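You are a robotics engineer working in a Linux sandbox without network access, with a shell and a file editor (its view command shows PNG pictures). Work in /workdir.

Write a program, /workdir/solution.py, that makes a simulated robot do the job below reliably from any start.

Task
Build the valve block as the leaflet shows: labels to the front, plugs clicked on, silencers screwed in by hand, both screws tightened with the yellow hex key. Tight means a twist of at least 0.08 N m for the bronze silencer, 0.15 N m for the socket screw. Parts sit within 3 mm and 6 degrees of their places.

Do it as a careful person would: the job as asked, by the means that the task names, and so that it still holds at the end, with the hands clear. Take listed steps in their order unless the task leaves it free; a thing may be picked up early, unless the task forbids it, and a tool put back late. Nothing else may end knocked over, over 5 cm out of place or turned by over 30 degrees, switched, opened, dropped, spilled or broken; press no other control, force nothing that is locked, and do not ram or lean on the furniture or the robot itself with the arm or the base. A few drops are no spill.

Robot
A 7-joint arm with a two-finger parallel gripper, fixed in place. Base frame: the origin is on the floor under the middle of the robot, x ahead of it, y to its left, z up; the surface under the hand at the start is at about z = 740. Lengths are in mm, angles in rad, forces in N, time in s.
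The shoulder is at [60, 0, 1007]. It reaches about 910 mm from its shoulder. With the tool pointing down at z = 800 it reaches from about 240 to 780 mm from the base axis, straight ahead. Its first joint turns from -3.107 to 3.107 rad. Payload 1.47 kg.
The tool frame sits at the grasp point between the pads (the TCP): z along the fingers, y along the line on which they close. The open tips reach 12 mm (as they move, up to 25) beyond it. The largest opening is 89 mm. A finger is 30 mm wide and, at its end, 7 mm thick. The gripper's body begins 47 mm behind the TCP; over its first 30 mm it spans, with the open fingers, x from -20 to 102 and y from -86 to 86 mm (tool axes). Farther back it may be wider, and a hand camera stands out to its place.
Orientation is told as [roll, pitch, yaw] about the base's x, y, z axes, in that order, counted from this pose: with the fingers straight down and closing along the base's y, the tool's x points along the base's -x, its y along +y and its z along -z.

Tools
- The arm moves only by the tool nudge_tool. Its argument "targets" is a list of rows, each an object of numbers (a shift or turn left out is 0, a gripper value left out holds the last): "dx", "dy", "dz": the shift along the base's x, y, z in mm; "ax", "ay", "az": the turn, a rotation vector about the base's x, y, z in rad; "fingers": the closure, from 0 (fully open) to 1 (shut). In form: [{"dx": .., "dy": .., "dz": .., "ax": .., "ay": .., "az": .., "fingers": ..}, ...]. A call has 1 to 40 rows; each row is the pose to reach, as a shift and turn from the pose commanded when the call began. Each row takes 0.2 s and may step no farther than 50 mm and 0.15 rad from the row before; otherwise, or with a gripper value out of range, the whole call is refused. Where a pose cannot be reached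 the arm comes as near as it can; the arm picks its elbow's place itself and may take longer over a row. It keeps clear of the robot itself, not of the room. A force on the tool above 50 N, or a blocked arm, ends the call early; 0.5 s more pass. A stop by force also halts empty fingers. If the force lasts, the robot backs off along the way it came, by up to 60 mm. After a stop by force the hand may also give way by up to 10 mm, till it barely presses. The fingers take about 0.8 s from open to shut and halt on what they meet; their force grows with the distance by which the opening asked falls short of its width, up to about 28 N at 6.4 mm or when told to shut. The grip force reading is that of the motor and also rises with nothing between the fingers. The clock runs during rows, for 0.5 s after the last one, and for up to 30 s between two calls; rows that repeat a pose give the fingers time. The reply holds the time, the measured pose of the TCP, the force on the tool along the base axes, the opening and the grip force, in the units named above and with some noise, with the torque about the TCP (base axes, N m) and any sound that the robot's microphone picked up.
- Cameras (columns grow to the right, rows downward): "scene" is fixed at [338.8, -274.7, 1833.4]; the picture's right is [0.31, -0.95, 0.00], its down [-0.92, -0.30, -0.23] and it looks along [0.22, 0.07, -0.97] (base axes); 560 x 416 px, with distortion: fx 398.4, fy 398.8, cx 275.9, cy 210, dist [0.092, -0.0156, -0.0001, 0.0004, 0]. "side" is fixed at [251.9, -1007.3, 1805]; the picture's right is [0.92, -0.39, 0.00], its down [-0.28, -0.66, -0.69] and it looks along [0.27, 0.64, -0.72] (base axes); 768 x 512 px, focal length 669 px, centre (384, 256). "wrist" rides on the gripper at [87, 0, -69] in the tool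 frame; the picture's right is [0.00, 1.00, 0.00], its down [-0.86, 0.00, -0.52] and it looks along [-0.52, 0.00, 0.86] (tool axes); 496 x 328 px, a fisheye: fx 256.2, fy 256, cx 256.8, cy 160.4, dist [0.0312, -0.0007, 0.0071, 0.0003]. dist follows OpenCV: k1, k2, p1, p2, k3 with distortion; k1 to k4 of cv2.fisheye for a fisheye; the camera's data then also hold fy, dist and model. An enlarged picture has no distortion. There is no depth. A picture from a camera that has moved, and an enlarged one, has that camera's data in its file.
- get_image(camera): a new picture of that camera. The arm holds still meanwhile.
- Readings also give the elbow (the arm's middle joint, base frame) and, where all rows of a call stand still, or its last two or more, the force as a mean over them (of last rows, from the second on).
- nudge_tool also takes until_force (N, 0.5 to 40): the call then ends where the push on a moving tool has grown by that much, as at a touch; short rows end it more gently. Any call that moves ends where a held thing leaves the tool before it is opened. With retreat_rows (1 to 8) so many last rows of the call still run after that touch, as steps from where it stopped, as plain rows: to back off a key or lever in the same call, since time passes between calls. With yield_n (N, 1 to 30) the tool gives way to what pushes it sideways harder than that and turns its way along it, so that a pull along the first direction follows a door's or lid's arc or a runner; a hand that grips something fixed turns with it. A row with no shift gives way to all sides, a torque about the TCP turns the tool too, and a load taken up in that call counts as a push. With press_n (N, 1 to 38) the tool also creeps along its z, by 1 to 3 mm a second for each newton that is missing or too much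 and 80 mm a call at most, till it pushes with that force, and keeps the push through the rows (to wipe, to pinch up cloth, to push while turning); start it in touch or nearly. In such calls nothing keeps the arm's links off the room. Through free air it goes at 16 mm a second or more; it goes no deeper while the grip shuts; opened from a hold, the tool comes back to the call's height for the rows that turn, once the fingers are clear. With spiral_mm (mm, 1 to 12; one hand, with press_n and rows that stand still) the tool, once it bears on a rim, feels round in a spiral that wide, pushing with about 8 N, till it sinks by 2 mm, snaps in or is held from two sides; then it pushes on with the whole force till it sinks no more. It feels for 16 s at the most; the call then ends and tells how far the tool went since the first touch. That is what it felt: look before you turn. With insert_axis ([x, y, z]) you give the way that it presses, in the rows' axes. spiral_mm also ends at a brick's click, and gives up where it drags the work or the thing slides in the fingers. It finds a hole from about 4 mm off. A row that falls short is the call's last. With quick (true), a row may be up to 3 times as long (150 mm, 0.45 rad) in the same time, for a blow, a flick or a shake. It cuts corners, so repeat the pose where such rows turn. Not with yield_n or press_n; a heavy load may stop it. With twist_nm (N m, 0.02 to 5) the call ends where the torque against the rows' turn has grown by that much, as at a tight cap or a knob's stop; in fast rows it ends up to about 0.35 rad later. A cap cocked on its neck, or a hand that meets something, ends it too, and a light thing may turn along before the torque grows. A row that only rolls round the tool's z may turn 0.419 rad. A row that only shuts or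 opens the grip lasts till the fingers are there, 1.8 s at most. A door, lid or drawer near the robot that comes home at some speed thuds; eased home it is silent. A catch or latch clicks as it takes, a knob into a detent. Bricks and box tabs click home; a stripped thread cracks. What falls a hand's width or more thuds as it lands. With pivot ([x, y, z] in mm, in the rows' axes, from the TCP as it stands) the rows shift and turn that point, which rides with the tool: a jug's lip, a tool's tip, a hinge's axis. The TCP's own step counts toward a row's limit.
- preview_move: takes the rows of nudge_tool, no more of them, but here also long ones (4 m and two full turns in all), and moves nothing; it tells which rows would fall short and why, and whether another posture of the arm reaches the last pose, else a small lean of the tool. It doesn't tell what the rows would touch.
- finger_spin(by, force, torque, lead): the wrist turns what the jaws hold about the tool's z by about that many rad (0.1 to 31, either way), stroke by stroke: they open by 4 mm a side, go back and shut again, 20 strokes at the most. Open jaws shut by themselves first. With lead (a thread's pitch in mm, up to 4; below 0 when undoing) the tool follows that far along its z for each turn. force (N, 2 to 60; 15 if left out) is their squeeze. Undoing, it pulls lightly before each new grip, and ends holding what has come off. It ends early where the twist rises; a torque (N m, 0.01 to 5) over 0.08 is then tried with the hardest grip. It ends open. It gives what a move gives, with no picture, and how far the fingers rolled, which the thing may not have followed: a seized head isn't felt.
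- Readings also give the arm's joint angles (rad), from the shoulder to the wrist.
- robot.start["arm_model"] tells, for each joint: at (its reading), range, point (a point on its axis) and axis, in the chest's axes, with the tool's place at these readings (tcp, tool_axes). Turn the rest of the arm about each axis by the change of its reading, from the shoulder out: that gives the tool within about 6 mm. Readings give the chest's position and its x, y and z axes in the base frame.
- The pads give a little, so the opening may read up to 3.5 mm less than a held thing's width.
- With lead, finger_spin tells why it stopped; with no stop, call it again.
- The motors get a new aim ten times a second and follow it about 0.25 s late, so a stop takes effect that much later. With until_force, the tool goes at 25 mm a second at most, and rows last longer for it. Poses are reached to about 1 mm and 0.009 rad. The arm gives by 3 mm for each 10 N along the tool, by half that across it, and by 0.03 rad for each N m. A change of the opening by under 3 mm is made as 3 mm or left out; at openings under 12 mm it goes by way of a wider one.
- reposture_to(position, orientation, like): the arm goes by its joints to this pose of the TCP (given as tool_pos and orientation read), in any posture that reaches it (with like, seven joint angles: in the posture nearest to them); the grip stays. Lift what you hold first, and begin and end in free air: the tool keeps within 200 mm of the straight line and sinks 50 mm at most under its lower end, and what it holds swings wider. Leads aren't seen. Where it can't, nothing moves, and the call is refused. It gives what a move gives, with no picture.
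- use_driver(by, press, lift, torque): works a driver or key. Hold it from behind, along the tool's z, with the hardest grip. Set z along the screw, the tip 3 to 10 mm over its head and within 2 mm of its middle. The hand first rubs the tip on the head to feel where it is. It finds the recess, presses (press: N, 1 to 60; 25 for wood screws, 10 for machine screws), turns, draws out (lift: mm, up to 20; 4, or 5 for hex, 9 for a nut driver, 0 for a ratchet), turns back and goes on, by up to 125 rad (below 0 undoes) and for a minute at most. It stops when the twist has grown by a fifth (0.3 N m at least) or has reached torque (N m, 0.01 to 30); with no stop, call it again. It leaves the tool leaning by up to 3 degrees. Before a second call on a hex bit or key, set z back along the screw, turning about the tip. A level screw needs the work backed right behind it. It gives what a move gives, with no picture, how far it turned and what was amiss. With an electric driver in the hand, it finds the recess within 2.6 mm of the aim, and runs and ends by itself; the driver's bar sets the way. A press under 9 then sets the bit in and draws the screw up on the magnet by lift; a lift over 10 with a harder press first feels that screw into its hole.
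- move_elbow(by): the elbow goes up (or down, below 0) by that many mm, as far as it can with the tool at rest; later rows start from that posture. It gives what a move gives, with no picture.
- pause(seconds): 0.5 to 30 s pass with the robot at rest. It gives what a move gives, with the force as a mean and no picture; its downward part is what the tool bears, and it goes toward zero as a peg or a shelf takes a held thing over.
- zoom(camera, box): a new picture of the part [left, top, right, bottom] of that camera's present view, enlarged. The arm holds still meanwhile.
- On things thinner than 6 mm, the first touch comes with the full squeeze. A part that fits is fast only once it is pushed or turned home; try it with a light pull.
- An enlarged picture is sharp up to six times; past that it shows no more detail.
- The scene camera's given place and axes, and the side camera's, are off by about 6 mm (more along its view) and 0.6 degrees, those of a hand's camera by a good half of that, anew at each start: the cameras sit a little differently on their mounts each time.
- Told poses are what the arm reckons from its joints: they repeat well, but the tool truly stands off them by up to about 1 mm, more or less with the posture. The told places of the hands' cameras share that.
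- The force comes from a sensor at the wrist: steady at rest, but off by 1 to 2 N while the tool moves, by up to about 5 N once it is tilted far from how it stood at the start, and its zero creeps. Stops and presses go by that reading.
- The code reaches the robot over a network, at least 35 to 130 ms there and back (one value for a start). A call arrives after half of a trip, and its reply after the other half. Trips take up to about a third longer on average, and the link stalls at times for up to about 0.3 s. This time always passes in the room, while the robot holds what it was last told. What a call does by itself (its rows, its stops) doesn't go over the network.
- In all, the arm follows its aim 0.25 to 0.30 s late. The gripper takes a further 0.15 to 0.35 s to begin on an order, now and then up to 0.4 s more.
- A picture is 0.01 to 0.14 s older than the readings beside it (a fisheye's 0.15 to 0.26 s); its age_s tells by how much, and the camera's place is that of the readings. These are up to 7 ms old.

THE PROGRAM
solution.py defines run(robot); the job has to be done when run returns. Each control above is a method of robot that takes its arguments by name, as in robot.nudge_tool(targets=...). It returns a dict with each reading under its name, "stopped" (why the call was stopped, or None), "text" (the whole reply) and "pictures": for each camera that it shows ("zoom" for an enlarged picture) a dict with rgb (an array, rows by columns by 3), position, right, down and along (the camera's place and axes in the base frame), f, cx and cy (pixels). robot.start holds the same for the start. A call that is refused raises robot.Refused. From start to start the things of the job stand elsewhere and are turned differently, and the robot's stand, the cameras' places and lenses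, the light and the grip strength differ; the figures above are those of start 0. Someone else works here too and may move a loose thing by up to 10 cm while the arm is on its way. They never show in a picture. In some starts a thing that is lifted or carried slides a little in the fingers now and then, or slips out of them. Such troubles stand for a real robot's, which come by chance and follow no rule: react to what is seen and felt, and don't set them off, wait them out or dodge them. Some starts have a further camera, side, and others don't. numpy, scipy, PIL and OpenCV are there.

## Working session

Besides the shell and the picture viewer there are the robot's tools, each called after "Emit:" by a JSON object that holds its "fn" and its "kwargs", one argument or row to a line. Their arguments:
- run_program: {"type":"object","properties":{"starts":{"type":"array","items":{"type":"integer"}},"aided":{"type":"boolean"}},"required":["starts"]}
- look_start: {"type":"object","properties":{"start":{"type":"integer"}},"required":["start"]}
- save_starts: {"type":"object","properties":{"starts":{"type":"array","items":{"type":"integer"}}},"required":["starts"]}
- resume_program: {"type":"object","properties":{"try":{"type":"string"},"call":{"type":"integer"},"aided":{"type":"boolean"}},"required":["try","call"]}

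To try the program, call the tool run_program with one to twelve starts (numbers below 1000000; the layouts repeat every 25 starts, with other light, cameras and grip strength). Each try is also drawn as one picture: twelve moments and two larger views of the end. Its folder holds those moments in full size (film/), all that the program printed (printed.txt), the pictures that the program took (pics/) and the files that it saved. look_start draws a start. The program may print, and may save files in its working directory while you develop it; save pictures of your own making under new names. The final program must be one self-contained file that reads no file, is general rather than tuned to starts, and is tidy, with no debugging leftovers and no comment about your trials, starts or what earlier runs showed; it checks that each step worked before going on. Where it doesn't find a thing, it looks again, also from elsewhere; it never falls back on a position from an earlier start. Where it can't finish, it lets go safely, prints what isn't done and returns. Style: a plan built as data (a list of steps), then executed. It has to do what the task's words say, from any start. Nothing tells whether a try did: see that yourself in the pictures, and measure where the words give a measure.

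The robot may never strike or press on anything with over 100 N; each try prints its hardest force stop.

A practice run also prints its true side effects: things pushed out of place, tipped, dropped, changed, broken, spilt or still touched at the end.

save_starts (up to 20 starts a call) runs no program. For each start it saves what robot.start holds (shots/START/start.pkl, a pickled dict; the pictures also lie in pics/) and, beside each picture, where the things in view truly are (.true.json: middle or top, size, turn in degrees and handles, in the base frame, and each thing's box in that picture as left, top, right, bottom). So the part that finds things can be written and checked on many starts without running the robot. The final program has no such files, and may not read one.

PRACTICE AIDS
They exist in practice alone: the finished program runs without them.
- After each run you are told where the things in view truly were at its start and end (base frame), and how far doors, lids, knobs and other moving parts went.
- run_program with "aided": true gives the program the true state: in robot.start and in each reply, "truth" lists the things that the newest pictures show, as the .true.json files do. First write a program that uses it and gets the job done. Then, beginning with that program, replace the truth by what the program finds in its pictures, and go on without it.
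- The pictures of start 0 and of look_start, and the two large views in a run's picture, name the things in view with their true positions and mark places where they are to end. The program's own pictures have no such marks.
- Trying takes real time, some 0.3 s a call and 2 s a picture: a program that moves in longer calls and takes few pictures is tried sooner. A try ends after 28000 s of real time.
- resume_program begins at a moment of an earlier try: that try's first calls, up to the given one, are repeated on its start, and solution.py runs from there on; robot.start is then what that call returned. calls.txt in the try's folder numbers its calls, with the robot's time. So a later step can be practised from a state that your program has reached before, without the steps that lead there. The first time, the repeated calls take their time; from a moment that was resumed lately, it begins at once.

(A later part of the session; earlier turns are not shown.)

```bash
cd /workdir; cat src/i_hand.py
```

```text
# ---------------------------------------------------------------- looking, moving and picking

CERTAIN = 35.0                  # the lead in merit that a thing's pose must have over any other
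WIDE = [115, 0, 399, 220]       # the part of the hand camera's picture that lies in front of the fingers


def lookout(x, y, yaw, lean=0.0):
    return pose((x, y, 1065 + 40 * lean), turn(Y * -lean) @ hand_down(Z, yaw)[:3, :3])


# Rounds of poses, each of which shows the bench in another way. The first pose faces the leaflet.
ROUNDS = [[lookout(560, 80 * way, -QUARTER * way, 0.8), lookout(562, 270 * way, QUARTER * way),
           lookout(600, 10 * way, QUARTER * way), lookout(562, -250 * way, QUARTER * way),
           lookout(540, -469 * way, QUARTER * way, 0.2)] for way in (1, -1)]
ROUNDS.append([lookout(400, y, math.copysign(QUARTER, y)) for y in (480, 230, 1, -230, -480)])


def squared(frame, hold):
    """A thing's pose in the tool frame once the pads have centred it and set it square between them."""
    axis = frame[:3, :3] @ hold.axis
    frame = swung(frame, carry(frame, hold.heart), np.cross(axis, Y * np.sign(axis[1])))
    return shifted(frame, -Y * carry(frame, hold.heart)[1])


class Hand:
    """Finds things, and picks them up and sets them down. `in_hand` is the held thing's pose in the tool frame."""

    def __init__(self, robot):
        self.arm, self.world = Arm(robot), World()
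        self.eye = Eye(robot.start['pictures']['wrist'], self.arm.tool)
        self.hold = self.in_hand = None
        self.key_yaw, self.key_used = 0.0, False        # how the key stood in its holder when it was first taken

    def parts(self, opening):
        """The shapes that ride with the tool, placed in its frame."""
        load = [Placed(self.world.held.shape, self.in_hand)] if self.world.held else []
        return [Placed(HAND, np.eye(4)), Placed(fingers(round(opening)), np.eye(4)), *load]

    @property
    def held_pose(self):
        return self.arm.tool @ self.in_hand

    def check_grip(self):
        held = self.world.held
        if held and self.arm.opening < self.hold.width - 4.5:
            self.arm.rest()
            if self.arm.opening > 3:        # it hangs by a thinner part
                self.hold, self.in_hand = self.hold._replace(width=self.arm.opening), shifted(self.in_hand, Z * 25)
                self.lower_and_open()
            else:
                held.pose, self.world.held = self.held_pose, None
                self.world.let_fall(held)
            raise Trouble(f'the {held.kind.name} slipped out of the fingers')

    def move(self, *goals, **options):
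        """Goes straight through the goals, where nothing should be in the way."""
        arrived = self.arm.go(*goals, **options)
        self.check_grip()
        if not arrived:
            raise Trouble(f'the hand did not get there: {self.arm.stopped or "it is out of reach"}')

    def rise(self, by=HOVER, **options):
        goals = (shifted(self.arm.aim, Z * by * share) for share in (1, 0.7, 0.4))
        self.move(next((goal for goal in goals if joints_for(goal, roll_limit=4) is not None), self.arm.aim), **options)

    def travel(self, goal, opening=None):
        """Takes the hand to a pose, over whatever is in the way.

        What it holds upright goes slowly, so that it stays near if it should fall.
        """
        arm, held, room, posture = self.arm, self.world.held, Room(self.world.things), joints_for(goal)
        parts, pace = self.parts(max(arm.opening, opening or 0)), 22 if held else 45
        if posture is None:
            raise Trouble('a pose is out of reach')
        near = np.abs(posture - arm.joints)[[0, 1, 3, 5, 6]].max() < 0.5
        if near and room.clears(between(arm.aim, goal, 15), parts, 6):
            return self.move(goal, step=pace, opening=opening)
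        way = route(room, arm.aim, goal, arm.joints, parts)
        if way is None:
            raise Trouble('there is no clear way for the hand')
        if held and max(map(tilt_of, way)) < 0.3:
            return self.move(*way, goal, step=pace)
        if way[0] is not arm.aim:
            self.move(way[0], step=pace)
        try:
            arrived = arm.reposture(way[-1], joints_for(way[-1]))
        except arm.robot.Refused:
            arrived = self.detour(way[-1])
        self.check_grip()
        if not arrived:
            raise Trouble(f'the hand did not get there: {arm.stopped}')
        return self.move(goal, opening=opening)

    def detour(self, goal):
        """Changes the posture high over the middle of the bench, for a move too wide to be made in one."""
        start, end = joints_for(self.arm.aim, roll_limit=4), joints_for(goal)
        high = joints_for(lookout(520, 0, QUARTER))
        high[[0, 6]] = (start + end)[[0, 6]] / 2
        return self.arm.reposture(tool_at(high), high) and self.arm.reposture(goal, end)

    def picture(self, box):
        picture = self.arm.robot.zoom(camera='wrist', box=box)['pictures']['zoom']
        view = View(picture, self.arm.tool, self.arm.opening, self.eye)
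        trace('view', view)  # dev
        return view

    def photo(self, point, radius):
        return self.picture(self.eye.box(carry(invert(self.arm.tool @ self.eye.mount), point), radius))

    def view_from(self, tool):
        self.travel(tool)
        return self.picture(WIDE)

    def look_at(self, point, radius, distance, side=None):
        room, parts = Room(self.world.things), self.parts(self.arm.opening)
        for farther in (1, 1.3, 1.7):
            for tool in viewpoints(point, distance * farther, side, self.arm.joints):
                if room.for_hand(tool, self.arm.opening) > 18 and room.for_parts(tool, parts) > 18:
                    self.travel(tool)
                    return self.photo(point, radius)
        raise Trouble('there is no room to look from')

    def look_round(self):
        """Finds the manifold and the leaflet, calibrates the camera on the manifold, and then finds the rest."""
        world, views = self.world, []
        world.things = []
        for tools in ROUNDS:
            views += [self.view_from(tool) for tool in tools]
            colour = np.median(np.vstack([view.rgb.reshape(-1, 3) for view in views[1:5]]), axis=0)
            self.eye.cast = (colour / colour[1]).astype(np.float32)
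            world.notice(views[-len(tools):], (LEAFLET, MANIFOLD, STAND, KEY), LOOSE)
            if world.of(MANIFOLD) and world.of(LEAFLET):
                break
        else:
            raise Trouble('the manifold or the leaflet is not to be seen')
        (manifold,), (leaflet,) = world.of(MANIFOLD), world.of(LEAFLET)
        along = heading(manifold.pose[:, 0])
        looks = ((0, 270, 0.6), (50, 190, -0.3), (0, 270, HALF - 0.6), (-50, 190, HALF + 0.3))
        for allowed in (0.55, 1.2):
            close = [self.look_at(carry(manifold.pose, X * x), far / 2, far, along + side) for x, far, side in looks]
            manifold.pose = right_way_round(manifold, close)
            disagreement = calibrate(self.eye, manifold, close)
            trace('calibrated', disagreement, manifold.pose, self.eye.mount)  # dev
            if disagreement < allowed:
                break
        else:
            raise Trouble('the views of the manifold disagree')
        standing = LEAFLET.standing(leaflet.pose[:3, :3], leaflet.middle, BENCH)
        leaflet.pose, leaflet.fixed = guesses(LEAFLET, [standing], views, (), most=1)[0].pose, True
        world.things = [manifold, leaflet]
        world.review(views)
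        self.search(KINDS, ROUNDS[1:2])

    def search(self, kinds, rounds=ROUNDS):
        """Looks for the missing things of these kinds: first where one was lost, then all over the bench."""
        spot, self.world.lost_at = self.world.lost_at, None
        looks = [functools.partial(self.view_from, tool) for tools in rounds for tool in tools]
        if spot is not None:
            self.world.review([self.look_at(spot, 150, 310, QUARTER)])
            looks.insert(0, functools.partial(self.look_at, spot, 150, 310, -QUARTER))
        for look in looks:
            if not any(map(self.world.lacks, kinds)):
                break
            self.world.review([look()])

    def pick_for(self, thing, serves, *without):
        return plan_pick(thing, self.world.besides(thing, *without), serves, self.arm.joints)

    def choose(self, kind, serves):
        """The loose thing of a kind that is easiest to pick, and the pick for it, which may be None."""
        if all(thing.failures >= 3 for thing in self.world.loose(kind)):
            for thing in self.world.loose(kind):
                self.world.doubt(thing)
        if self.world.lost_at is not None or not self.world.loose(kind):
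            self.search([kind])
        things = sorted(self.world.loose(kind), key=lambda thing: norm(thing.middle - self.arm.tool[:3, 3]))
        if not things:
            self.world.decoys = []
            raise Trouble(f'no {kind.name} is to be seen')
        plans = [(thing, self.pick_for(thing, serves)) for thing in things]
        return min(plans, key=lambda plan: (plan[0].failures, not plan[1], not plan[1] or plan[1].goal is not None))

    def home_in(self, thing, pick, serves):
        """Looks closely at a thing till its pose is certain, and ends over it with the pick to make."""
        world, side, lead, missed = self.world, None, math.inf, False
        thing.failures += 1     # till it is in the hand
        for _ in range(9):
            if pick and lead >= CERTAIN:
                self.travel(shifted(pick.pose @ pick.grip, Z * HOVER), pick.opening)
                view = self.photo(thing.middle, thing.shape.radius + 22)
            else:
                side = heading(thing.pose[:, 1]) + 0.4 if side is None else side + HALF * 0.8
                view = self.look_at(thing.middle, thing.shape.radius + 22, 130 + thing.shape.radius, side)
            lead = world.examine(thing, view)
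            if lead is None and missed:
                (world.lose if thing.views else world.doubt)(thing)
                raise Trouble(f'the {thing.kind.name} is not where it was')
            if lead is None:
                lead, missed = 0, True
                continue
            pick = self.pick_for(thing, serves)
            if lead < CERTAIN:
                continue
            if pick and way_between(shifted(pick.pose @ pick.grip, Z * HOVER), view.tool) < 15:
                return pick
            if not (pick or self.drag(thing) or self.make_way(thing, serves)):
                raise Trouble(f'there is no way to get at the {thing.kind.name}')
        raise Trouble(f'no sure way to pick the {thing.kind.name} was found')

    def drag(self, thing):
        """Draws a thing into the open with the shut finger tips on its top. Tells whether there was room to try."""
        tool, shift = next(drags(thing, Room(self.world.besides(thing)), self.arm.joints), (None, None))
        if tool is None:
            return False
        trace('drag', thing.kind.name, thing.pose, tool, shift)  # dev
        self.travel(shifted(tool, Z * HOVER), 0)
        if self.arm.go(shifted(tool, Z * 4), step=5, until_force=4) and self.feel_down(9, 4):
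            pressing = shifted(self.arm.aim, Z * -2.5)
            self.arm.go(pressing, shifted(pressing, shift), step=4, until_force=30)
            thing.pose, thing.views = shifted(thing.pose, shift), []
        self.rise()
        return True

    def make_way(self, thing, serves):
        """Sets aside a loose thing that keeps the hand from another. Tells whether there was one."""
        def anyhow(*_):
            return True

        for other in self.world.besides(thing):
            near = other.kind in HOLDS and not other.fixed and norm(other.middle - thing.middle) < 170
            pick = near and self.pick_for(thing, serves, other) and self.pick_for(other, anyhow)
            if pick:
                trace('aside', other.kind.name, pick.pose, pick.hold.width, pick.grip, pick.goal)  # dev
                self.take(other, self.home_in(other, pick, anyhow))
                self.lay_down()
                return True
        return False

    def take(self, thing, pick):
        """Comes down on a thing, makes sure that it is still there, grips it and lifts it."""
        arm, kind, tool, screens = self.arm, thing.kind, pick.pose @ pick.grip, self.world.besides(thing)
        self.move(shifted(tool, Z * HOVER), opening=pick.opening)
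        there, frame = arm.go(tool, step=5, until_force=4), pick.pose
        view = self.photo(thing.middle, thing.shape.radius + 8)
        hidden = judge(thing.shape, frame, [view], screens).area < 0.35 * judge(thing.shape, frame, [view]).area
        if there and not hidden:
            frame, proof = settle(thing.shape, pick.pose, view, RESTING, screens=screens)
            trace('before closing', proof, kind.gap(frame, pick.pose))  # dev
            there = proof.paint + proof.edges > 1.1 and proof.edges > 0.45 and kind.gap(frame, pick.pose) < 3.5
        if there:
            arm.grip(0)
            there = -4 < arm.opening - pick.hold.width < 1.6
        if not there:
            arm.grip(max(pick.opening, opened(arm.opening)))
            self.move(shifted(arm.aim, Z * (tool[2, 3] + HOVER - arm.aim[2, 3])))
            raise Trouble(f'the fingers did not find the {kind.name} as it was seen')
        if kind is KEY and self.world.berthed(KEY, pick.pose) and not self.key_used:
            self.key_yaw, self.key_used = heading(pick.pose[:, 0]), True
        self.world.things.remove(thing)
        thing.pose, thing.views, thing.failures = pick.pose, [], 0
        self.world.held, self.hold, self.in_hand = thing, pick.hold, squared(invert(arm.tool) @ frame, pick.hold)
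        self.rise()

    def sight_held(self, view, height_known=False):
        """Corrects the held thing's pose from a view, and gives how far it has slid up or down between the pads."""
        held, frame, screens = self.world.held, view.tool @ self.in_hand, self.world.things
        across = view.tool[:3, 1]
        axes = np.c_[np.cross(across, Z), across, Z]
        slack, about = (2, 0.5, 0.1 if height_known else 0.3, 0.004, 0.02, 0.004), frame[:3, 3]
        if held.kind is KEY:        # little of it shows but its shaft: it is taken only to swing about the pads
            slack, about = (0.02, 0.5, 0.02, 0.004, 0.02, 0.004), carry(frame, self.hold.heart)
        best, proof = settle(held.shape, frame, view, slack, pose(about, axes), screens)
        merit, doubtful = proof.merit + 40, proof.edges < (0.4 if held.kind is KEY else 0.8)
        cants, loose = (0,), (2, 0.3, 2, 0.03, 0.04, 0.02)
        if held.kind is KEY:        # held by its ends, it can also cant between the pads
            cants, loose = (0, -0.08, 0.08, -0.16, 0.16), (2, 1, 2, 0.05, 0.05, 0.03)
        for drop, angle, cant in itertools.product((0, 7), (0, -0.15, 0.15), cants) if doubtful else ():
            start = swung(shifted(frame, Z * -drop), view.tool[:3, 3], across * angle + axes[:, 0] * cant)
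            start = slide(held.shape, start, [view], screens, 3, np.roll(axes, 1, axis=1))[0]
            basis = pose(carry(start, self.hold.heart), axes)
            slid, rival = settle(held.shape, start, view, loose, basis, screens)
            if rival.merit - 3 * held.kind.gap(slid, frame) > merit:
                best, merit = slid, rival.merit - 3 * held.kind.gap(slid, frame)
        trace('held', int(merit != proof.merit + 40), twist_of(invert(pose(frame[:3, 3], axes)) @ best @ invert(frame) @ pose(frame[:3, 3], axes)), proof, judge(held.shape, best, [view], screens))  # dev
        self.in_hand = invert(view.tool) @ best
        return abs(best[2, 3] - frame[2, 3])

    def bring(self, frame, **options):
        """Takes the held thing straight to a pose, and makes up for what the arm falls short of it."""
        self.move(frame @ invert(self.in_hand), **options)
        short = (frame - self.held_pose)[:3, 3] * (1, 1, 0)
        if norm(short) > 0.35:
            self.move(shifted(self.arm.aim, short))

    def feel_down(self, depth, force=3.0, step=1.2):
        """Lowers the hand till it bears on something, by a depth at most. Tells whether it does."""
        bears = not self.arm.go(shifted(self.arm.aim, Z * -depth), step=step, until_force=force)
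        self.check_grip()
        return bears

    def let_go(self, frame, rise=HOVER):
        """Opens the fingers from a thing that now stands at this pose, and lifts the hand off."""
        thing, self.world.held = self.world.held, None
        thing.pose, thing.failures = frame, min(thing.failures, 1)
        self.world.things.append(thing)
        self.arm.grip(opened(self.hold.width))
        self.rise(rise)
        return thing

    def set_down(self, goal):
        held = self.world.held
        self.travel(shifted(goal, Z * 30) @ invert(self.in_hand))
        self.sight_held(self.photo(carry(self.held_pose, held.shape.middle), held.shape.radius + 10))
        if self.arm.go(shifted(goal, Z * 5) @ invert(self.in_hand), step=4, until_force=4):
            self.feel_down(12)
        self.check_grip()
        self.let_go(held.kind.standing(goal[:3, :3], carry(self.held_pose, held.kind.heart), BENCH))

    def lay_down(self):
        """Sets the held thing on a free spot of the bench, as nearly in one of its rests as the grip allows."""
        kind, grip, room = self.world.held.kind, invert(self.in_hand), Room(self.world.things)
        spots = free_spots(room, kind, self.arm.tool[:3, 3])
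        rests = [frame[:3, :3] for rest in kind.stations for frame in variants(kind, pose(axes=rest))]
        for lean, rest in itertools.product((0, 0.15, -0.15, 0.3, -0.3, 0.45, -0.45), rests):
            tipped = rest @ turn(self.hold.axis * lean)
            gentle = abs(rest[2] @ self.hold.axis) < 0.05 and tilt_of(tipped @ grip[:3, :3]) <= STEEPEST
            if gentle and clears_bench(kind, self.hold, grip, tipped):
                for goal in put_down(kind, self.hold, grip, tipped, room, spots, self.arm.joints):
                    return self.set_down(goal)
        return self.lower_and_open()

    def lower_and_open(self):
        """Lowers the held thing onto a free spot of the bench and lets it lie there as it will."""
        spots = free_spots(Room(self.world.things), self.world.held.kind, self.arm.tool[:3, 3])
        if spots:
            self.travel(hand_down(spots[0] + Z * 160, math.copysign(QUARTER, -self.arm.tool[1, 0])))
        self.feel_down(self.arm.aim[2, 3] - BENCH, 4, 4)
        self.world.lose(self.let_go(self.held_pose))
```

```bash
cd /workdir; cat src/f_world.py src/c_kin.py
```

```text
# ---------------------------------------------------------------- finding things

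RESTING = (5, 5, 0.2, 0.003, 0.003, 0.2)        # the slack of a thing on a level surface
KNOWN = (2, 2, 0.1, 0.003, 0.003, 0.03)         # of one whose place is known well
LOOSE = (8, 8, 8, 0.02, 0.02, 0.1)              # of one seen by a camera that is not calibrated yet
FREE = (4, 4, 8, 0.25, 0.25, 0.25)              # and of one that leans on another
LEANS = [lean * level(math.tau * step / count) for lean, count in ((0.25, 6), (0.55, 10)) for step in range(count)]
# What may hide or hold other things is looked for first, and like parts twice, as one may hide another.
BY_TURNS = ((LEAFLET,), (TRAY, STAND), (BAR, KEY, VALVE, BLANK, PLUG, SILENCER), (VALVE, PLUG, SILENCER), (SCREW,))
Guess = namedtuple('Guess', 'kind pose proof')


class Thing:
    def __init__(self, kind, frame):
        self.kind, self.shape, self.pose = kind, kind.shape, frame
        self.fixed = kind is MANIFOLD       # it is not expected to move
        self.clicked = False                # it was heard to snap home
        self.failures = 0                   # of tries to pick or fit it; at 1, it is set down for a new grip
        self.views = []                     # the close ones that showed it where it is now

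    @property
    def middle(self):
        return carry(self.pose, self.shape.middle)


def sound(proof):
    return min(proof.shown, proof.edges) > 0.45 and proof.paint + proof.edges > (1.3 if proof.paint > 0.62 else 1.5)


def guesses(kind, starts, views, screens, slack=RESTING, most=4):
    """The distinct poses to which the best of these starts settle, the likeliest first."""
    shape, step, distinct = kind.shape, kind.shape.radius / 3, []
    slid = sorted((slide(shape, start, views, screens, step) for start in starts), key=lambda pair: -pair[1])
    for frame, score in slid:
        promising = score > max(0, 0.7 * slid[0][1])
        if promising and len(distinct) < most and all(kind.apart(frame, other) for other in distinct):
            distinct.append(frame)
    distinct += [swung(frame, carry(frame, shape.middle), Z * HALF) for frame in distinct[:1]]
    found = []
    for frame in distinct:
        scale = min(view.scale(frame[:3, 3]) for view in views)
        frame = fit(shape, slide(shape, frame, views, screens, step)[0], views, slack,
                    reach=max(2.0, 4 * scale, shape.radius / 25), screens=screens)
        toppled = (1 - frame[2, 2]) ** 2 * 20 * scale       # a coarse picture needs more to show an unusual pose
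        found.append(handicapped(Guess(kind, frame, judge(shape, frame, views, screens)), toppled))
    return sorted(found, key=lambda guess: -guess.proof.merit)


def handicapped(guess, by):
    return guess._replace(proof=guess.proof._replace(merit=guess.proof.merit - by))


def leaning(kind, flat, view, screens):
    """The leaning poses of a thing that a view bears out well, given the best guesses of it lying flat."""
    flat = [guess.pose for guess in flat if guess.proof.paint > 0.6]
    starts = [swung(frame, carry(frame, kind.heart), lean) for frame in flat for lean in LEANS]
    found = guesses(kind, starts, [view], screens, FREE, 8)
    found = guesses(kind, [guess.pose for guess in found[:3]], [view], screens, FREE)
    return [handicapped(guess, 15) for guess in found
            if guess.proof.edges > 0.7 and carry(guess.pose, kind.shape.hull)[:, 2].min() > BENCH - 12]


def perched(socket, view, screens):
    """The best guess of the key standing in a screw's socket, in which it leans a little."""
    def score(frame):
        return view.painted([frame], *view.faces(KEY.shape, frame, screens))[2][0]

    starts = [pose(socket, turn(lean / 5.5) @ axes) for lean in [Z * 0, *LEANS] for axes in KEY.headings(np.eye(3), 24)]
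    fits = (settle(KEY.shape, start, view, (0.5, 0.5, 0.5, 0.04, 0.04, 0.2), pose(socket), screens)
            for start in sorted(starts, key=score)[-6:])
    return Guess(KEY, *max(fits, key=lambda pair: pair[1].merit))


def right_way_round(thing, views):
    """The pose of a thing that looks nearly alike from both ends, by the vote of some views."""
    found = [guess for view in views for guess in guesses(thing.kind, [thing.pose], [view], (), LOOSE)]
    sides = [[guess for guess in found if side * guess.pose[:, 0] @ thing.pose[:, 0] > 0] for side in (1, -1)]
    winners = max(sides, key=lambda side: sum(guess.proof.merit for guess in side))
    return max(winners, key=lambda guess: guess.proof.merit).pose


def calibrate(eye, manifold, views):
    """Finds how the camera sits on the hand, and where the manifold stands, from views of it from several sides.

    Gives how far, in mm, the views still disagree.
    """
    shape = manifold.shape
    manifold.pose = MANIFOLD.standing(turn(Z * heading(manifold.pose[:, 0])), manifold.middle, BENCH)
    for reach, needed in ((5, 2), (3, 2), (2, 3)):
        sightings, start = [], manifold.pose
        for view in views:
            frame = slide(shape, start, [view], (), 4)[0] if reach > 2 else start
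            frame = fit(shape, frame, [view], LOOSE, reach=reach)
            points = view.edges(shape, frame, ())[0][::8]
            trace('calib', reach, judge(shape, frame, [view]).edges)  # dev
            if judge(shape, frame, [view]).edges > 0.7:
                sightings.append((view, carry(invert(frame), points), view.pixels(points), view.scale(frame[:3, 3])))
        if len(sightings) < needed:
            return math.inf

        def misses(change):
            eye.mount = eye.told @ twist(change[:6])
            manifold.pose = start @ pose((*change[6:8], 0), turn(Z * change[8]))
            return np.vstack([(view.pixels(carry(manifold.pose, points)) - pixels) * scale / len(points) ** 0.5
                              for view, points, pixels, scale in sightings]).ravel()

        def strains(change):
            return np.r_[misses(change) / 0.2, change[:3] / 4, change[3:6] / 0.007]

        best = least_squares(strains, np.zeros(9))
    return norm(misses(best.x)) / math.sqrt(len(sightings))


class World:
    """The things whose places are known, and the one in the hand, which is not among them."""

    def __init__(self):
        self.things, self.held = [], None
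        self.lost_at = None     # where a thing went missing that has not been looked for yet
        self.decoys = []        # things that a close look did not bear out
        self.upset = False      # a thing has fallen or gone missing, and may lean on another

    def of(self, kind):
        return [thing for thing in self.things if thing.kind is kind]

    def besides(self, *things):
        return [thing for thing in self.things if thing not in things]

    def loose(self, kind):
        return [thing for thing in self.of(kind) if not thing.fixed]

    def mounted(self, kind, seat):
        """The thing of this kind that has been mounted at a seat, or None."""
        return next((thing for thing in self.of(kind) if thing.fixed and norm((thing.pose - seat)[:2, 3]) < 8), None)

    def lose(self, thing):
        """Forgets a thing that is not where it was thought to be."""
        self.things, self.lost_at, self.upset = self.besides(thing), np.r_[thing.middle[:2], BENCH], True

    def let_fall(self, thing):
        """Forgets a thing that has left the fingers. The key may well stand on in a hole that it was over."""
        self.lose(thing)
        for hole in self.sockets() + [berth[:3, 3] for berth in self.berths(KEY)]:
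            if thing.kind is KEY and norm((thing.middle - hole)[:2]) < 20:
                self.things.append(Thing(KEY, pose(hole, turn(Z * heading(thing.pose[:, 0])))))

    def doubt(self, thing):
        """Forgets a thing that may have been something else, and leaves it out of the next search."""
        self.lose(thing)
        self.decoys += [] if self.berthed(thing.kind, thing.pose) else [thing]

    def lacks(self, kind):
        return len(self.of(kind)) + bool(self.held and self.held.kind is kind) < kind.count

    def berths(self, kind):
        """The poses at which holders take a thing of this kind."""
        if kind is KEY:
            return [stand.pose @ pose(Z * -44) for stand in self.of(STAND)]
        return [tray.pose @ pose(X * slot) for tray in self.of(TRAY) for slot in SLOTS if not kind.folds]

    def sockets(self):
        return [screw.pose[:3, 3] + Z * SOCKET_FLOOR for screw in self.of(SCREW) if screw.fixed]

    def berthed(self, kind, frame):
        return any(norm((frame - berth)[:3, 3]) < 8 for berth in self.berths(kind))

    def blobs(self, kind, view):
        """The middles of the patches of a kind's paint that no known thing accounts for."""
        known = [thing for thing in self.things
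                 if thing.kind.paint == kind.paint or thing.kind not in (MANIFOLD, TRAY, STAND)]
        paint = view.paints[PAINTS.index(kind.paint)] * ~view.covered(known, 3)
        smallest = np.prod(np.sort(np.ptp(corners_of(kind.shape.pieces[0]), axis=0))[1:]) / 4
        longest = 3 * kind.shape.radius if kind is SCREW else math.inf      # gaps and shadows are black too
        found = []
        for level in (0.3, 0.98) if kind is SCREW else (0.3,):
            _, _, stats, middles = cv2.connectedComponentsWithStats((paint > level).astype(np.uint8))
            for middle, (_, _, width, height, area) in zip(middles[1:], stats[1:]):
                spot = view.point_at(middle, BENCH + 20)
                scale = view.scale(spot)
                sized = area * scale ** 2 > smallest and max(width, height) * scale < longest
                within = norm(spot - SHOULDER) < (1300 if kind is LEAFLET else 930)
                if sized and within and all(norm(middle - other) * scale > 6 for other in found):
                    found.append(middle)
        return found

    def floor_at(self, spot):
        """The height of the top that a thing would rest on at this spot."""
        tops = [BENCH]
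        for thing in self.things:
            if (thing.fixed or thing.kind in (TRAY, STAND)) and thing.pose[2, 2] > 0.99:
                local = carry(invert(thing.pose), spot)
                tops += [thing.pose[2, 3] + piece.high[2] for piece in thing.shape.blocks
                         if ((piece.low < local) & (local < piece.high))[:2].all()]
        return max(tops)

    def starts(self, kind, view, pixel):
        """Poses from which to try a kind on a patch of its paint: first those in a holder, then those on a top."""
        hearts = [(berth, carry(berth, kind.heart)) for berth in self.berths(kind)]
        berths = [berth for berth, heart in hearts if norm(view.pixels(heart) - pixel) * view.scale(heart) < 20]
        if berths:
            yield [pose(berth[:3, 3], axes) for berth in berths for axes in kind.headings(np.eye(3))]
        resting = []
        for rest in kind.rests:
            raised = carry(kind.standing(rest, Z, 0), kind.heart)[2]
            floors = {self.floor_at(view.point_at(pixel, BENCH + top + raised)) for top in (0, 26, 36, 52, 76)}
            for floor in floors | {BENCH}:
                spot = view.point_at(pixel, floor + raised)
                if 0 <= self.floor_at(spot) - floor < 8:
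                    resting += [kind.standing(axes, spot, floor) for axes in kind.headings(rest)]
        yield resting

    def likely(self, kind, view, pixel, screens, slack=RESTING, known=()):
        """The poses of a kind that a view bears out at a pixel, the likeliest first. Of a known thing more is asked."""
        found = guesses(kind, known, [view], screens, slack)
        found += [perched(socket, view, screens) for socket in self.sockets()
                  if kind is KEY and norm(view.point_at(pixel, socket[2] + KEY.heart[2]) - socket - KEY.heart) < 55]
        for starts in self.starts(kind, view, pixel):
            found += guesses(kind, starts, [view], screens, slack, 8 if known else 4)
            found.sort(key=lambda guess: -guess.proof.merit)
            if any(sound(guess.proof) and guess.proof.edges > 0.7 * bool(known) for guess in found):
                break
        else:
            found += leaning(kind, found[:4], view, screens) if self.upset else []
        return sorted((guess for guess in found if sound(guess.proof)), key=lambda guess: -guess.proof.merit)

    def notice(self, views, kinds, slack=RESTING):
        """Adds the things of these kinds that the views show and that are not known yet."""
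        found = []
        for kind, view in itertools.product(filter(self.lacks, kinds), views):
            for pixel in self.blobs(kind, view):
                found += [(guess, view) for guess in self.likely(kind, view, pixel, self.things, slack)[:1]]
        for guess, view in sorted(found, key=lambda pair: (not self.berthed(*pair[0][:2]), -pair[0].proof.merit)):
            proof = judge(guess.kind.shape, guess.pose, [view], self.things)
            heart = carry(guess.pose, guess.kind.heart)
            others = self.things + [decoy for decoy in self.decoys if decoy.kind is guess.kind]
            alone = all(thing.shape.distance(carry(invert(thing.pose), [heart]))[0] > 3 for thing in others)
            if sound(proof) and proof.area > 0.7 * guess.proof.area and alone and self.lacks(guess.kind):
                self.things.append(Thing(guess.kind, guess.pose))
                trace('noticed', guess.kind.name, guess.pose, proof)  # dev

    def review(self, views):
        """Forgets the loose things that the views show to be gone, and adds those that they show anew."""
        for view, thing in itertools.product(views, list(self.things)):
            if not thing.fixed and thing in self.things:
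                proof = judge(thing.shape, thing.pose, [view], self.besides(thing))
                if proof.shown > 0.7 and proof.area > thing.shape.radius ** 2 / 2 and proof.paint < 0.55:
                    self.things.remove(thing)
                    trace('gone', thing.kind.name, thing.pose, proof)  # dev
        for kinds in BY_TURNS:
            self.notice(views, kinds)

    def examine(self, thing, view):
        """Settles a loose thing's pose from a close view.

        Gives the lead of that pose over the best other one, or None if the view does not show the thing.
        """
        kind, screens = thing.kind, self.besides(thing)
        found = self.likely(kind, view, view.pixels(carry(thing.pose, kind.heart)), screens, known=[thing.pose])
        if not found:
            return None
        if norm(carry(found[0].pose, kind.shape.middle) - thing.middle) > 5:
            thing.views = []

        def merit(guess):
            refits = [fit(kind.shape, guess.pose, [old], RESTING, reach=2, screens=screens) for old in thing.views]
            earlier = [judge(kind.shape, refit, [old], screens).merit for refit, old in zip(refits, thing.views)]
            return guess.proof.merit + sum(earlier)

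        (best, frame), *others = sorted(((merit(guess), guess.pose) for guess in found), key=lambda pair: -pair[0])
        trace('examined', kind.name, frame, found[0].proof, [(round(best - m), round(kind.gap(frame, f))) for m, f in others])  # dev
        thing.pose = settle(kind.shape, kind.like(frame, thing.pose), view, RESTING, screens=screens)[0]
        thing.views = thing.views[-2:] + [view]
        for holder in self.of(STAND if kind is KEY else TRAY) if self.berthed(kind, frame) else ():
            holder.pose = fit(holder.shape, holder.pose, [view], KNOWN, screens=self.besides(holder))
        return min((best - rival for rival, other in others if kind.apart(frame, other)), default=math.inf)


# ---------------------------------------------------------------- the arm's geometry

BENCH = 740.0
SHOULDER = np.array([60.0, 0.0, 1007.0])
UPPER_ARM, FOREARM = (293.0, 52.5), (342.5, -77.5)      # along each link and across it
WRIST_ACROSS, WRIST_ALONG = 76.0, 246.8                 # from the wrist joint to the TCP
STRETCH = 643.0                                         # farthest the wrist joint is sent from the shoulder
ROLL_LIMIT = 2.9                                        # of the last joint, with room to spare
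HAND_DOWN = np.diag([-1.0, 1.0, -1.0])


def joints_for(tool, stretch=STRETCH, roll_limit=ROLL_LIMIT):
    """The elbow-up joint angles that put the tool at this pose, or None."""
    upper, fore = math.hypot(*UPPER_ARM), math.hypot(*FOREARM)
    along = tool[:3, 2]
    root = tool[:3, 3] - WRIST_ALONG * along - SHOULDER
    forearm = np.array([root[0], root[1], 0.0])
    for _ in range(25):
        out = forearm - (forearm @ along) * along
        out /= norm(out) + 1e-9
        wrist = root - WRIST_ACROSS * out
        span = min(max(norm(wrist), 100.0), upper + fore - 1e-3)
        swing = heading(wrist)
        pitch = math.atan2(math.hypot(wrist[0], wrist[1]), wrist[2])
        lift = pitch - math.acos((upper ** 2 + span ** 2 - fore ** 2) / (2 * upper * span))
        drop = pitch + math.acos((fore ** 2 + span ** 2 - upper ** 2) / (2 * fore * span))
        lift, drop = lift - math.atan2(*UPPER_ARM[::-1]), drop - math.atan2(*FOREARM[::-1])
        before = forearm
        forearm = np.array([math.sin(drop) * math.cos(swing), math.sin(drop) * math.sin(swing), math.cos(drop)])
        if norm(forearm - before) < 1e-3:
            break
    else:
        return None
    bend = math.acos(np.clip(forearm @ along, -1, 1))
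    if not 200 < norm(wrist) <= stretch or bend < 0.3:
        return None
    hinge, elbow = np.cross(out, along), np.array([-math.sin(swing), math.cos(swing), 0.0])
    forearm_roll = math.atan2(np.cross(elbow, hinge) @ forearm, elbow @ hinge)
    roll = math.atan2(np.cross(out, tool[:3, 0]) @ along, out @ tool[:3, 0])
    if abs(roll) > roll_limit or abs(forearm_roll) > 1.9:
        return None
    return np.array([swing, lift, 0.0, drop - lift, forearm_roll, bend, roll])


def tool_at(joints):
    """The tool's pose at these joint angles."""
    frame = pose(SHOULDER)
    links = [(Z, (0, 0, 0)), (Y, (0, 0, 0)), (Z, (UPPER_ARM[1], 0, UPPER_ARM[0])),
             (Y, (FOREARM[1], 0, FOREARM[0])), (Z, (0, 0, 0)), (Y, (-WRIST_ACROSS, 0, WRIST_ALONG)), (Z, (0, 0, 0))]
    for (axis, reach), angle in zip(links, joints):
        frame = frame @ pose(axes=turn(axis * angle)) @ pose(reach)
    return frame @ pose(axes=turn(Z * math.pi))


def hand_down(place, yaw):
    return pose(place, turn(Z * yaw) @ HAND_DOWN)


def tip_depth(opening):
    """How far the finger tips reach beyond the TCP at this opening."""
    return math.sqrt(55 ** 2 - (opening / 2 - 9) ** 2) - 30
```

```bash
cd /workdir; cat src/d_view.py src/e_kinds.py
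```

```text
# ---------------------------------------------------------------- pictures

# Each paint's hue and the half width round it (degrees), and its least and most saturation, with the bench as grey.
HUES = {'blue': (222, 22, 0.45, 2), 'navy': (226, 26, 0.14, 0.75), 'red': (0, 13, 0.38, 2), 'orange': (25, 13, 0.33, 2),
        'yellow': (53, 17, 0.3, 2), 'brass': (47, 21, 0.3, 2), 'bronze': (27, 12, 0.2, 0.58)}
EDGE_BIAS = 0.12
Placed = namedtuple('Placed', 'shape pose')
Proof = namedtuple('Proof', 'area shown paint edges merit')


def ramp(values, middle, width):
    return np.clip((values - middle) / width + 0.5, 0, 1)


def coarse(spacing):
    """The nearest of a few standard spacings, so that sampled shapes can be reused."""
    return 2 ** (round(3 * math.log2(spacing)) / 3)


@functools.lru_cache(maxsize=None)
def fingers(opening):
    """The fingers and their links at an opening in whole millimetres, in the tool frame."""
    tip = tip_depth(opening)
    return Shape(*(block(width, outer - inner, tip - back, tip - front, (0, side * (opening + inner + outer) / 2))
                   for width, inner, outer, front, back in ((30, 0.6, 7, 0, 18), (30, 0.6, 14, 17, 45),
                                                            (34, 2, 26, 36, 60), (34, 2, 55, 48, 90))
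                   for side in (-1, 1)))


class Eye:
    """The hand's camera: its pose in the tool frame, as told and as calibrated, its lens and its colour cast."""

    def __init__(self, picture, tool):
        self.lens = picture
        axes = np.c_[picture['right'], picture['down'], picture['along']]
        self.mount = invert(tool) @ pose(picture['position'], axes)
        self.mount[:3, :3] = turn(turn_of(self.mount))
        self.told, self.cast = self.mount, np.ones(3, np.float32)

    def box(self, seen, radius):
        """The part of the fisheye picture that holds a ball, whose middle is given in the camera's frame."""
        lens, off = self.lens, math.atan2(norm(seen[:2]), seen[2])
        middle = np.array([lens['cx'], lens['cy']]) + lens['f'] * off * level(heading(seen))[:2]
        size = np.array(lens['rgb'].shape[1::-1])
        half = np.clip(lens['f'] * math.atan2(radius, norm(seen)), 35, size.min() / 2)
        middle = np.clip(middle, half, size - half)
        return [int(round(side)) for side in (*(middle - half), *(middle + half))]


class View:
    """An undistorted picture from the hand's camera, with the pose and opening that the hand had."""

    def __init__(self, picture, tool, opening, eye):
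        self.rgb = picture['rgb']
        self.focal, self.centre = picture['f'], np.array([picture['cx'], picture['cy']])
        self.size = np.array(self.rgb.shape[1::-1])
        self.tool, self.eye, self.fingers = tool, eye, Placed(fingers(round(opening)), tool)
        self.smooth = cv2.GaussianBlur(np.sqrt(self.rgb.astype(np.float32) + 8) * 16, (0, 0), 0.7)
        self.grain = float(np.median(np.linalg.norm(np.diff(self.smooth, axis=1), axis=2)))

    @property
    def camera(self):
        return self.tool @ self.eye.mount

    def pixels(self, points):
        seen = carry(invert(self.camera), points)
        return seen[..., :2] / np.maximum(seen[..., 2:], 1.0) * self.focal + self.centre

    def holds(self, pixels, border=4):
        return ((pixels > border) & (pixels < self.size - 1 - border)).all(-1)

    def brightness(self, points):
        columns, rows = np.clip(np.round(self.pixels(points)), 0, self.size - 1).astype(int).T
        return self.smooth[rows, columns].max(1)

    def point_at(self, pixel, height):
        """Where the ray of this pixel meets the level plane at this height."""
        ray = self.camera[:3, :3] @ np.r_[(np.asarray(pixel) - self.centre) / self.focal, 1]
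        return self.camera[:3, 3] + ray * (height - self.camera[2, 3]) / min(ray[2], -1e-3)

    def scale(self, point):
        """Millimetres per pixel at this point."""
        return max(carry(invert(self.camera), point)[2], 30.0) / self.focal

    def covered(self, placed, grown):
        """The mask of the pixels that these placed shapes cover, grown by some pixels."""
        mask = np.zeros(self.size[::-1], np.uint8)
        for thing in placed:
            for piece in thing.shape.pieces:
                corners = np.clip(self.pixels(carry(thing.pose, corners_of(piece))), -20000, 20000)
                cv2.fillConvexPoly(mask, cv2.convexHull(np.round(corners).astype(np.int32)), 1)
        return cv2.dilate(mask, np.ones((2 * grown + 1,) * 2, np.uint8)) > 0

    def hidden(self, points, screens):
        """Which of the points lie behind or deep within these placed shapes."""
        hidden, eye = np.zeros(len(points), bool), self.camera[:3, 3]
        points = points + 3 * (eye - points) / np.linalg.norm(eye - points, axis=1, keepdims=True)
        middle = points.mean(0) if len(points) else eye
        ray, width = eye - middle, np.linalg.norm(points - middle, axis=1).max(initial=0)
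        for screen in screens:
            off = carry(screen.pose, screen.shape.middle) - middle
            if norm(off - ray * np.clip(off @ ray / (ray @ ray + 1e-9), 0, 1)) < screen.shape.radius + width:
                inward = invert(screen.pose)
                hidden |= screen.shape.hides(carry(inward, points), carry(inward, eye), 0.3)
        return hidden

    def paints(self):
        """For each paint and pixel: 1 where it is that paint, -1 where it is not, 0 where the picture cannot tell."""
        def hsv(blur):
            colours = cv2.GaussianBlur(self.rgb.astype(np.float32), (0, 0), blur) / self.eye.cast
            return cv2.split(cv2.cvtColor(colours / 255, cv2.COLOR_RGB2HSV))

        def hued(name, hue, saturation, value):
            middle, half, least, most = HUES[name]
            return (ramp(-np.abs(wrap(hue - middle, 360)), -half, 6) * ramp(saturation, least, 0.12)
                    * ramp(-saturation, -most, 0.08) * ramp(value * saturation, 0.05, 0.03))

        hue, saturation, value = sharp = hsv(0.8)
        maps = {name: hued(name, *sharp) for name in HUES}
        distance = max(norm(self.point_at(self.size / 2, BENCH + 40) - self.camera[:3, 3]), 90)
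        maps['bronze'] = hued('bronze', *hsv(1.5 * self.focal / distance))      # blurred over its speckles
        blind = self.covered([self.fingers], 3)
        bright = value / np.median(value[~blind & (saturation <= max(0.2, np.median(saturation)))])
        maps['black'] = ramp(-bright, -0.62, 0.4) * ramp(-saturation * bright, -0.2, 0.08)
        maps['grey'] = ramp(-saturation, -0.28, 0.1)
        maps['mirror'] = np.ones_like(value)
        warm = ramp(saturation * np.cos(np.radians(hue - 45)), 0.06, 0.03)
        maps['white'] = 0.45 + (warm - 0.45) * maps['grey'] * ramp(bright, 0.5, 0.1)     # colours may be print on it
        stack = np.array([2 * maps[name] - 1 for name in PAINTS], np.float32) * ~blind
        stack[:, [0, -1], :] = stack[:, :, [0, -1]] = 0
        return stack

    def painted(self, frames, points, normals, paints):
        """For a shape's skin at each of some poses: how its points' paints agree, the solid angles that they fill,
        and a score. A paint that the bare bench shows too earns nothing."""
        frames = invert(self.camera) @ np.asarray(frames)
        axes = frames[:, :3, :3].transpose(0, 2, 1)
        seen = points @ axes + frames[:, None, :3, 3]
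        pixels = seen[..., :2] / np.maximum(seen[..., 2:], 1.0) * self.focal + self.centre
        columns, rows = np.moveaxis(np.clip(np.round(pixels), 0, self.size - 1).astype(int), -1, 0)
        filled = np.maximum(-(seen * (normals @ axes)).sum(-1), 0) / np.square(seen).sum(-1) ** 1.5
        marks = self.paints[paints, rows, columns]
        return marks, filled, (np.minimum(marks, paints > PAINTS.index('grey')) * filled).sum(1)

    def faces(self, shape, frame, screens):
        """The part of a shape's skin that faces the camera and that nothing hides."""
        eye = carry(invert(frame), self.camera[:3, 3])
        points, normals, paints = shape.skin(coarse(max(shape.radius / 14, 2 * self.scale(carry(frame, shape.middle)))))
        keep = ((eye - points) * normals).sum(1) > 0
        lifted = points[keep] + 0.02 * normals[keep] / np.linalg.norm(normals[keep], axis=1, keepdims=True)
        keep[keep] = ~shape.hides(lifted, eye, 0) & ~self.hidden(carry(frame, lifted), screens)
        return points[keep], normals[keep], paints[keep]

    def edges(self, shape, frame, screens):
        """Points on the edges of a shape that should show, the edges' directions, and the points' spacing."""
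        spacing = coarse(max(3 * self.scale(carry(frame, shape.middle)), shape.radius / 120))
        points, ways = shape.edges(carry(invert(frame), self.camera[:3, 3]), spacing)
        points, ways = carry(frame, points), ways @ frame[:3, :3].T
        keep = self.holds(self.pixels(points))
        keep[keep] = ~self.hidden(points[keep], [*screens, self.fingers])
        return points[keep], ways[keep], spacing

    def edges_near(self, points, ways, reach):
        """For points on a model's edges: the picture's edge near each, the direction across it, and its strength."""
        pixels = self.pixels(points)
        along = self.pixels(points + 0.1 * ways) - pixels
        along /= np.linalg.norm(along, axis=1, keepdims=True) + 1e-12
        across = np.c_[-along[:, 1], along[:, 0]]
        steps = np.arange(-math.ceil(reach) - 1, math.ceil(reach) + 1.01, 0.5)
        profile = 0
        for side in (-1.5, 0, 1.5):
            grid = (pixels[:, None] + across[:, None] * steps[:, None] + along[:, None] * side).astype(np.float32)
            profile = profile + cv2.remap(self.smooth, grid[..., 0], grid[..., 1], cv2.INTER_LINEAR,
                                          borderMode=cv2.BORDER_REPLICATE) / 3
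        slope, steps = np.linalg.norm(profile[:, 2:] - profile[:, :-2], axis=2), steps[1:-1]
        peak = (slope[:, 1:-1] > slope[:, :-2]) & (slope[:, 1:-1] >= slope[:, 2:])
        merit = np.where(peak, np.sqrt(slope[:, 1:-1]) * np.exp(-0.5 * (steps[1:-1] / (0.8 * reach)) ** 2), 0)
        rows, best = np.arange(len(points)), merit.argmax(1) + 1
        before, top, after = slope[rows, best - 1], slope[rows, best], slope[rows, best + 1]
        offset = steps[best] + 0.25 * (before - after) / np.minimum(before - 2 * top + after, -1e-6)
        strength = np.where(merit.max(1) > 0, np.clip((top - 1.5 * self.grain - 0.5) / 6, 0, 1), 0)
        return np.where(strength > 0, offset, 0), across, strength


def slide(shape, frame, views, screens, step, plane=np.eye(3)):
    """Slides and turns a shape till its paints lie best on those in the views. Gives its pose and score.

    It keeps to the plane of the first two of these axes.
    """
    faces = [(view, view.faces(shape, frame, screens)) for view in views]
    finest = min(view.scale(carry(frame, shape.middle)) for view in views)
    for _ in range(80):
        middle = carry(frame, shape.middle)
        turned = [swung(frame, middle, plane[:, 2] * side * step / shape.radius) for side in (0, -1, 1)]
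        tries = np.repeat(turned, 9, axis=0)
        tries[:, :3, 3] += step * np.array(list(itertools.product((0, -1, 1), repeat=2)) * 3) @ plane[:, :2].T
        scores = sum(view.painted(tries, *skin)[2] for view, skin in faces)
        frame = tries[scores.argmax()]
        if not scores.argmax():
            step /= 2
            if step < max(finest / 2, 0.2):
                break
    return frame, scores.max()


def fit(shape, start, views, slack, basis=None, reach=3.0, screens=(), begin=(0,) * 6):
    """Lays a shape's edges on those in the views, from a pose that is up to `reach` mm off.

    `slack` is how far the pose may shift and turn in the axes of `basis` (level axes at its middle if left out), and
    `begin` is the shift and turn that is tried first.
    """
    basis = pose(carry(start, shape.middle)) if basis is None else basis
    change, firmness = np.array(begin, float), np.diag(1 / np.square(slack))
    frame = basis @ twist(change) @ invert(basis) @ start
    for share in (1, 1, 0.7, 0.5, 0.3, 0.15, 0, 0):
        normal, right = firmness.copy(), firmness @ -change
        for view in views:
            points, ways, _ = view.edges(shape, frame, screens)
            if len(points) < 8:
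                continue
            middle, scale = points.mean(0), view.scale(points.mean(0))
            pixels_reach = max(reach * share / scale, 0.6 / scale, 2.0)
            offset, across, strength = view.edges_near(points, ways, pixels_reach)
            seen = carry(invert(view.camera), points)
            slant = -(across * seen[:, :2]).sum(1, keepdims=True) / seen[:, 2:]
            pull = np.c_[across, slant] * view.focal / seen[:, 2:] @ view.camera[:3, :3].T
            local = pull @ basis[:3, :3]
            rows = np.c_[local, np.cross(carry(invert(basis), points) - change[:3], local)]
            weight = strength / (1 + (offset / (0.35 * pixels_reach)) ** 2) * min(1, 150 / len(points)) / 0.5 ** 2
            # Light and blur bias all edges of one picture alike: allow for a small false shift, zoom and turn.
            size = math.sqrt(((points - middle) ** 2).sum(1).mean())
            bias = max(EDGE_BIAS, 0.3 * scale) * np.c_[pull, np.cross(points - middle, pull) / size,
                                                       pull @ (middle - view.camera[:3, 3]) / size]
            rows, shared = np.c_[rows, offset], bias.T * weight
            sums = rows.T @ (rows * weight[:, None])
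            sums -= (shared @ rows).T @ np.linalg.solve(shared @ bias + np.eye(7), shared @ rows)
            normal, right = normal + sums[:6, :6], right + sums[:6, 6]
        change += np.linalg.solve(normal, right)
        frame = basis @ twist(change) @ invert(basis) @ start
    return frame


def judge(shape, frame, views, screens=()):
    """How well the views bear out a shape at a pose.

    Gives the area in view, the share of the shape that is within the pictures, the shares of its paint and of its
    edges that agree with them, and a merit by which rival poses can be ranked.
    """
    area = whole = agreed = earned = length = borne = 1e-6
    for view in views:
        (marks,), (filled,), (score,) = view.painted([frame], *view.faces(shape, frame, screens))
        square = norm(carry(frame, shape.middle) - view.camera[:3, 3]) ** 2
        area, whole = area + square * filled @ (marks != 0), whole + square * filled.sum()
        agreed, earned = agreed + square * filled @ marks, earned + square * score
        points, ways, spacing = view.edges(shape, frame, screens)
        if len(points):
            scale = view.scale(points.mean(0))
            offset, _, strength = view.edges_near(points, ways, max(0.6 / scale, 2.0))
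            borne += spacing * np.minimum(2 * strength, 1) @ (np.abs(offset) < max(1.0, 0.35 / scale))
            length += spacing * len(points)
    return Proof(area, area / whole, 0.5 + 0.5 * agreed / area, borne / (length + 1), earned / 10 + 2 * borne - length)


def settle(shape, start, view, slack, basis=None, screens=()):
    """The best of several fits to a close view, which begin at a pose and round it. Gives the pose and its proof."""
    levers = np.repeat([1, shape.radius], 3)
    begins = [np.zeros(6)] + [np.eye(6)[axis] * by / levers for by in (1.3, -1.3, 3, -3) for axis in range(6)
                              if slack[axis] * levers[axis] > 0.7 * abs(by)]
    best = None
    for begin in begins:
        frame = fit(shape, start, [view], slack, basis, 2, screens, begin)
        proof = judge(shape, frame, [view], screens)
        if best is None or proof.merit > best[1].merit + 5:
            best = frame, proof
        if proof.edges > 0.88:
            break
    return best


# ---------------------------------------------------------------- the things of the job

QUARTER, HALF = math.pi / 2, math.pi


class Kind:
    """A kind of thing. Its origin is the middle of the face that it is mounted by, and its z points up from there.

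    `folds` is how often it looks the same in a turn about z (0 for a round thing), and `rests` are the turns that
    take it from upright to each way in which it can lie on a level surface. Its `stations` are the rests in which the
    hand sets it down for a new grip.
    """

    def __init__(self, name, count, folds, shape, rests=(Z * 0,), feet=0.0):
        self.name, self.count, self.folds, self.shape, self.feet = name, count, folds, shape, feet
        self.rests = [turn(rest) for rest in rests]
        self.stations = [rest for rest in self.rests if rest[2, 2] > -0.5]
        self.paint, self.heart = shape.pieces[0].paint, corners_of(shape.pieces[0]).mean(0)

    def standing(self, axes, spot, floor):
        """The pose with these axes that rests on a floor with its heart over a spot."""
        place = spot - axes @ self.heart
        return pose((*place[:2], floor + self.feet - self.shape.lowest(axes[2])), axes)

    def headings(self, axes, count=12):
        """These axes turned about the vertical in steps, leaving out those that look the same."""
        steps = count if abs(axes[2, 2]) < 0.999 else count // self.folds if self.folds else 1
        return [turn(Z * 2 * math.pi * step / count) @ axes for step in range(steps)]

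    def like(self, frame, model):
        """Of the poses that look the same as this one, the nearest to a model."""
        angle = heading((invert(frame) @ model)[:, 0])
        return frame @ pose(axes=turn(Z * (angle - wrap(angle, 2 * math.pi / self.folds) if self.folds else angle)))

    def gap(self, frame, other):
        """The farthest that any point lies from its like at the other pose."""
        hull = self.shape.hull
        return np.linalg.norm(carry(self.like(frame, other), hull) - carry(other, hull), axis=1).max()

    def apart(self, frame, other):
        """Whether two poses differ by more than a fit would mend."""
        return self.gap(frame, other) > 7 or norm(turn_of(invert(self.like(frame, other)) @ other)) > 0.6


STATIONS = (-48, -16, 16, 48)
PORTS, POSTS = ((-102, 18), (102, 18)), ((-78, -12), (78, -12))
BAR_TOP = 48
SOCKET_FLOOR = 3.2      # over the underside of a screw's head
SLOTS = (-63.75, -21.25, 21.25, 63.75)
LABEL = block(18.4, 0.1, 10.7, 27.1, (0, -25.9))
PIN_HOLES = ((0, -14, 0, 4.6), (0, 14, 0, 3.1))
ON_SIDES = (Z * 0, Y * QUARTER, Y * -QUARTER, X * QUARTER, X * -QUARTER)

LEAFLET = Kind('leaflet', 1, 1, Shape(block(420, 1, 0, 303, paint='white')), rests=[X * -0.523])
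MANIFOLD = Kind('manifold', 1, 1, Shape(
    block(280, 104, -30.1, -30, paint='navy'), block(240, 69.5, -30, -0.05, paint='mirror'), block(240, 69.5, -0.05, 0),
    *(rod(radius, 0, 7, (x, y), paint='brass') for x in STATIONS for y, radius in ((-14, 4), (14, 2.5))),
    *(rod(8.8, 0, 37.6, post) for post in POSTS),
    rims=[(*port, 0, 5.75) for port in PORTS] + [(*post, 37.6, 4.25) for post in POSTS]
    + [(x, y, -26, 3.4) for x in (-130, 130) for y in (-42, 42)]), feet=5.9)
TRAY = Kind('parts holder', 1, 2, Shape(block(170, 50, -25, 0, paint='white')), feet=1)
STAND = Kind('key holder', 1, 4, Shape(block(63.8, 63.8, -48, 0, paint='white'), rims=[(0, 0, 0, 4.6)]), feet=4)
BAR = Kind('clamp bar', 1, 2, Shape(
    block(184, 26, 0, 14, paint='yellow'), rims=[(x, 0, *mouth) for x in (-78, 78) for mouth in ((14, 4.5), (0, 9.2))]),
    rests=[Z * 0, X * QUARTER, X * HALF, Y * -QUARTER])
KEY = Kind('hex key', 1, 2, Shape(
    block(76, 15.9, 88.4, 106, rounding=3.9, paint='yellow'), rod(3.3, 1.6, 88.4, paint='black')),
    rests=[X * (QUARTER - 0.05), Y * (QUARTER - 0.362)])
VALVE = Kind('valve', 3, 1, Shape(
    block(21.66, 27.6, 0, 34, (0, -12), 0.5, 'blue'), block(21.66, 24, 0, 34, (0, 13.8), 0.5, 'black'),
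    block(9.6, 7.6, 34, 40.5, (0, 14), paint='brass'), LABEL, rims=PIN_HOLES),
    rests=[*ON_SIDES, X * (HALF - 0.17)])
BLANK = Kind('blanking block', 1, 1, Shape(
    block(21.66, 51.6, 0, 34, rounding=0.5, paint='red'), LABEL, rims=PIN_HOLES),
    rests=[*ON_SIDES, X * HALF])
PLUG = Kind('plug', 3, 2, Shape(
    block(17.8, 19.9, 0, 24, rounding=1.6, paint='orange'), rod(3, 24, 26, rounding=(0, 0.8)),
    block(10.6, 8.6, -0.05, 0.05, paint='orange')),
    rests=[Z * 0, Y * QUARTER, X * QUARTER, Y * (HALF - 0.3), X * (HALF - 0.27)])
SILENCER = Kind('silencer', 2, 0, Shape(
    rod(8.95, 6, 30, paint='bronze'), rod(7.5, 10, 32.1, paint='bronze'), rod(9.95, 0, 6, paint='brass'),
    rod(5, -7, 0, paint='brass')),
    rests=[Z * 0, X * (QUARTER + 0.04), X * HALF])
SCREW = Kind('screw', 2, 0, Shape(
    rod(6.45, 0, 8, rounding=(0.5, 0.5), paint='black'), rod(3.9, -17, 0, paint='black')),
    rests=[Z * 0, X * (QUARTER - 0.15), X * HALF])
KINDS = (LEAFLET, MANIFOLD, TRAY, STAND, BAR, KEY, VALVE, BLANK, PLUG, SILENCER, SCREW)
```

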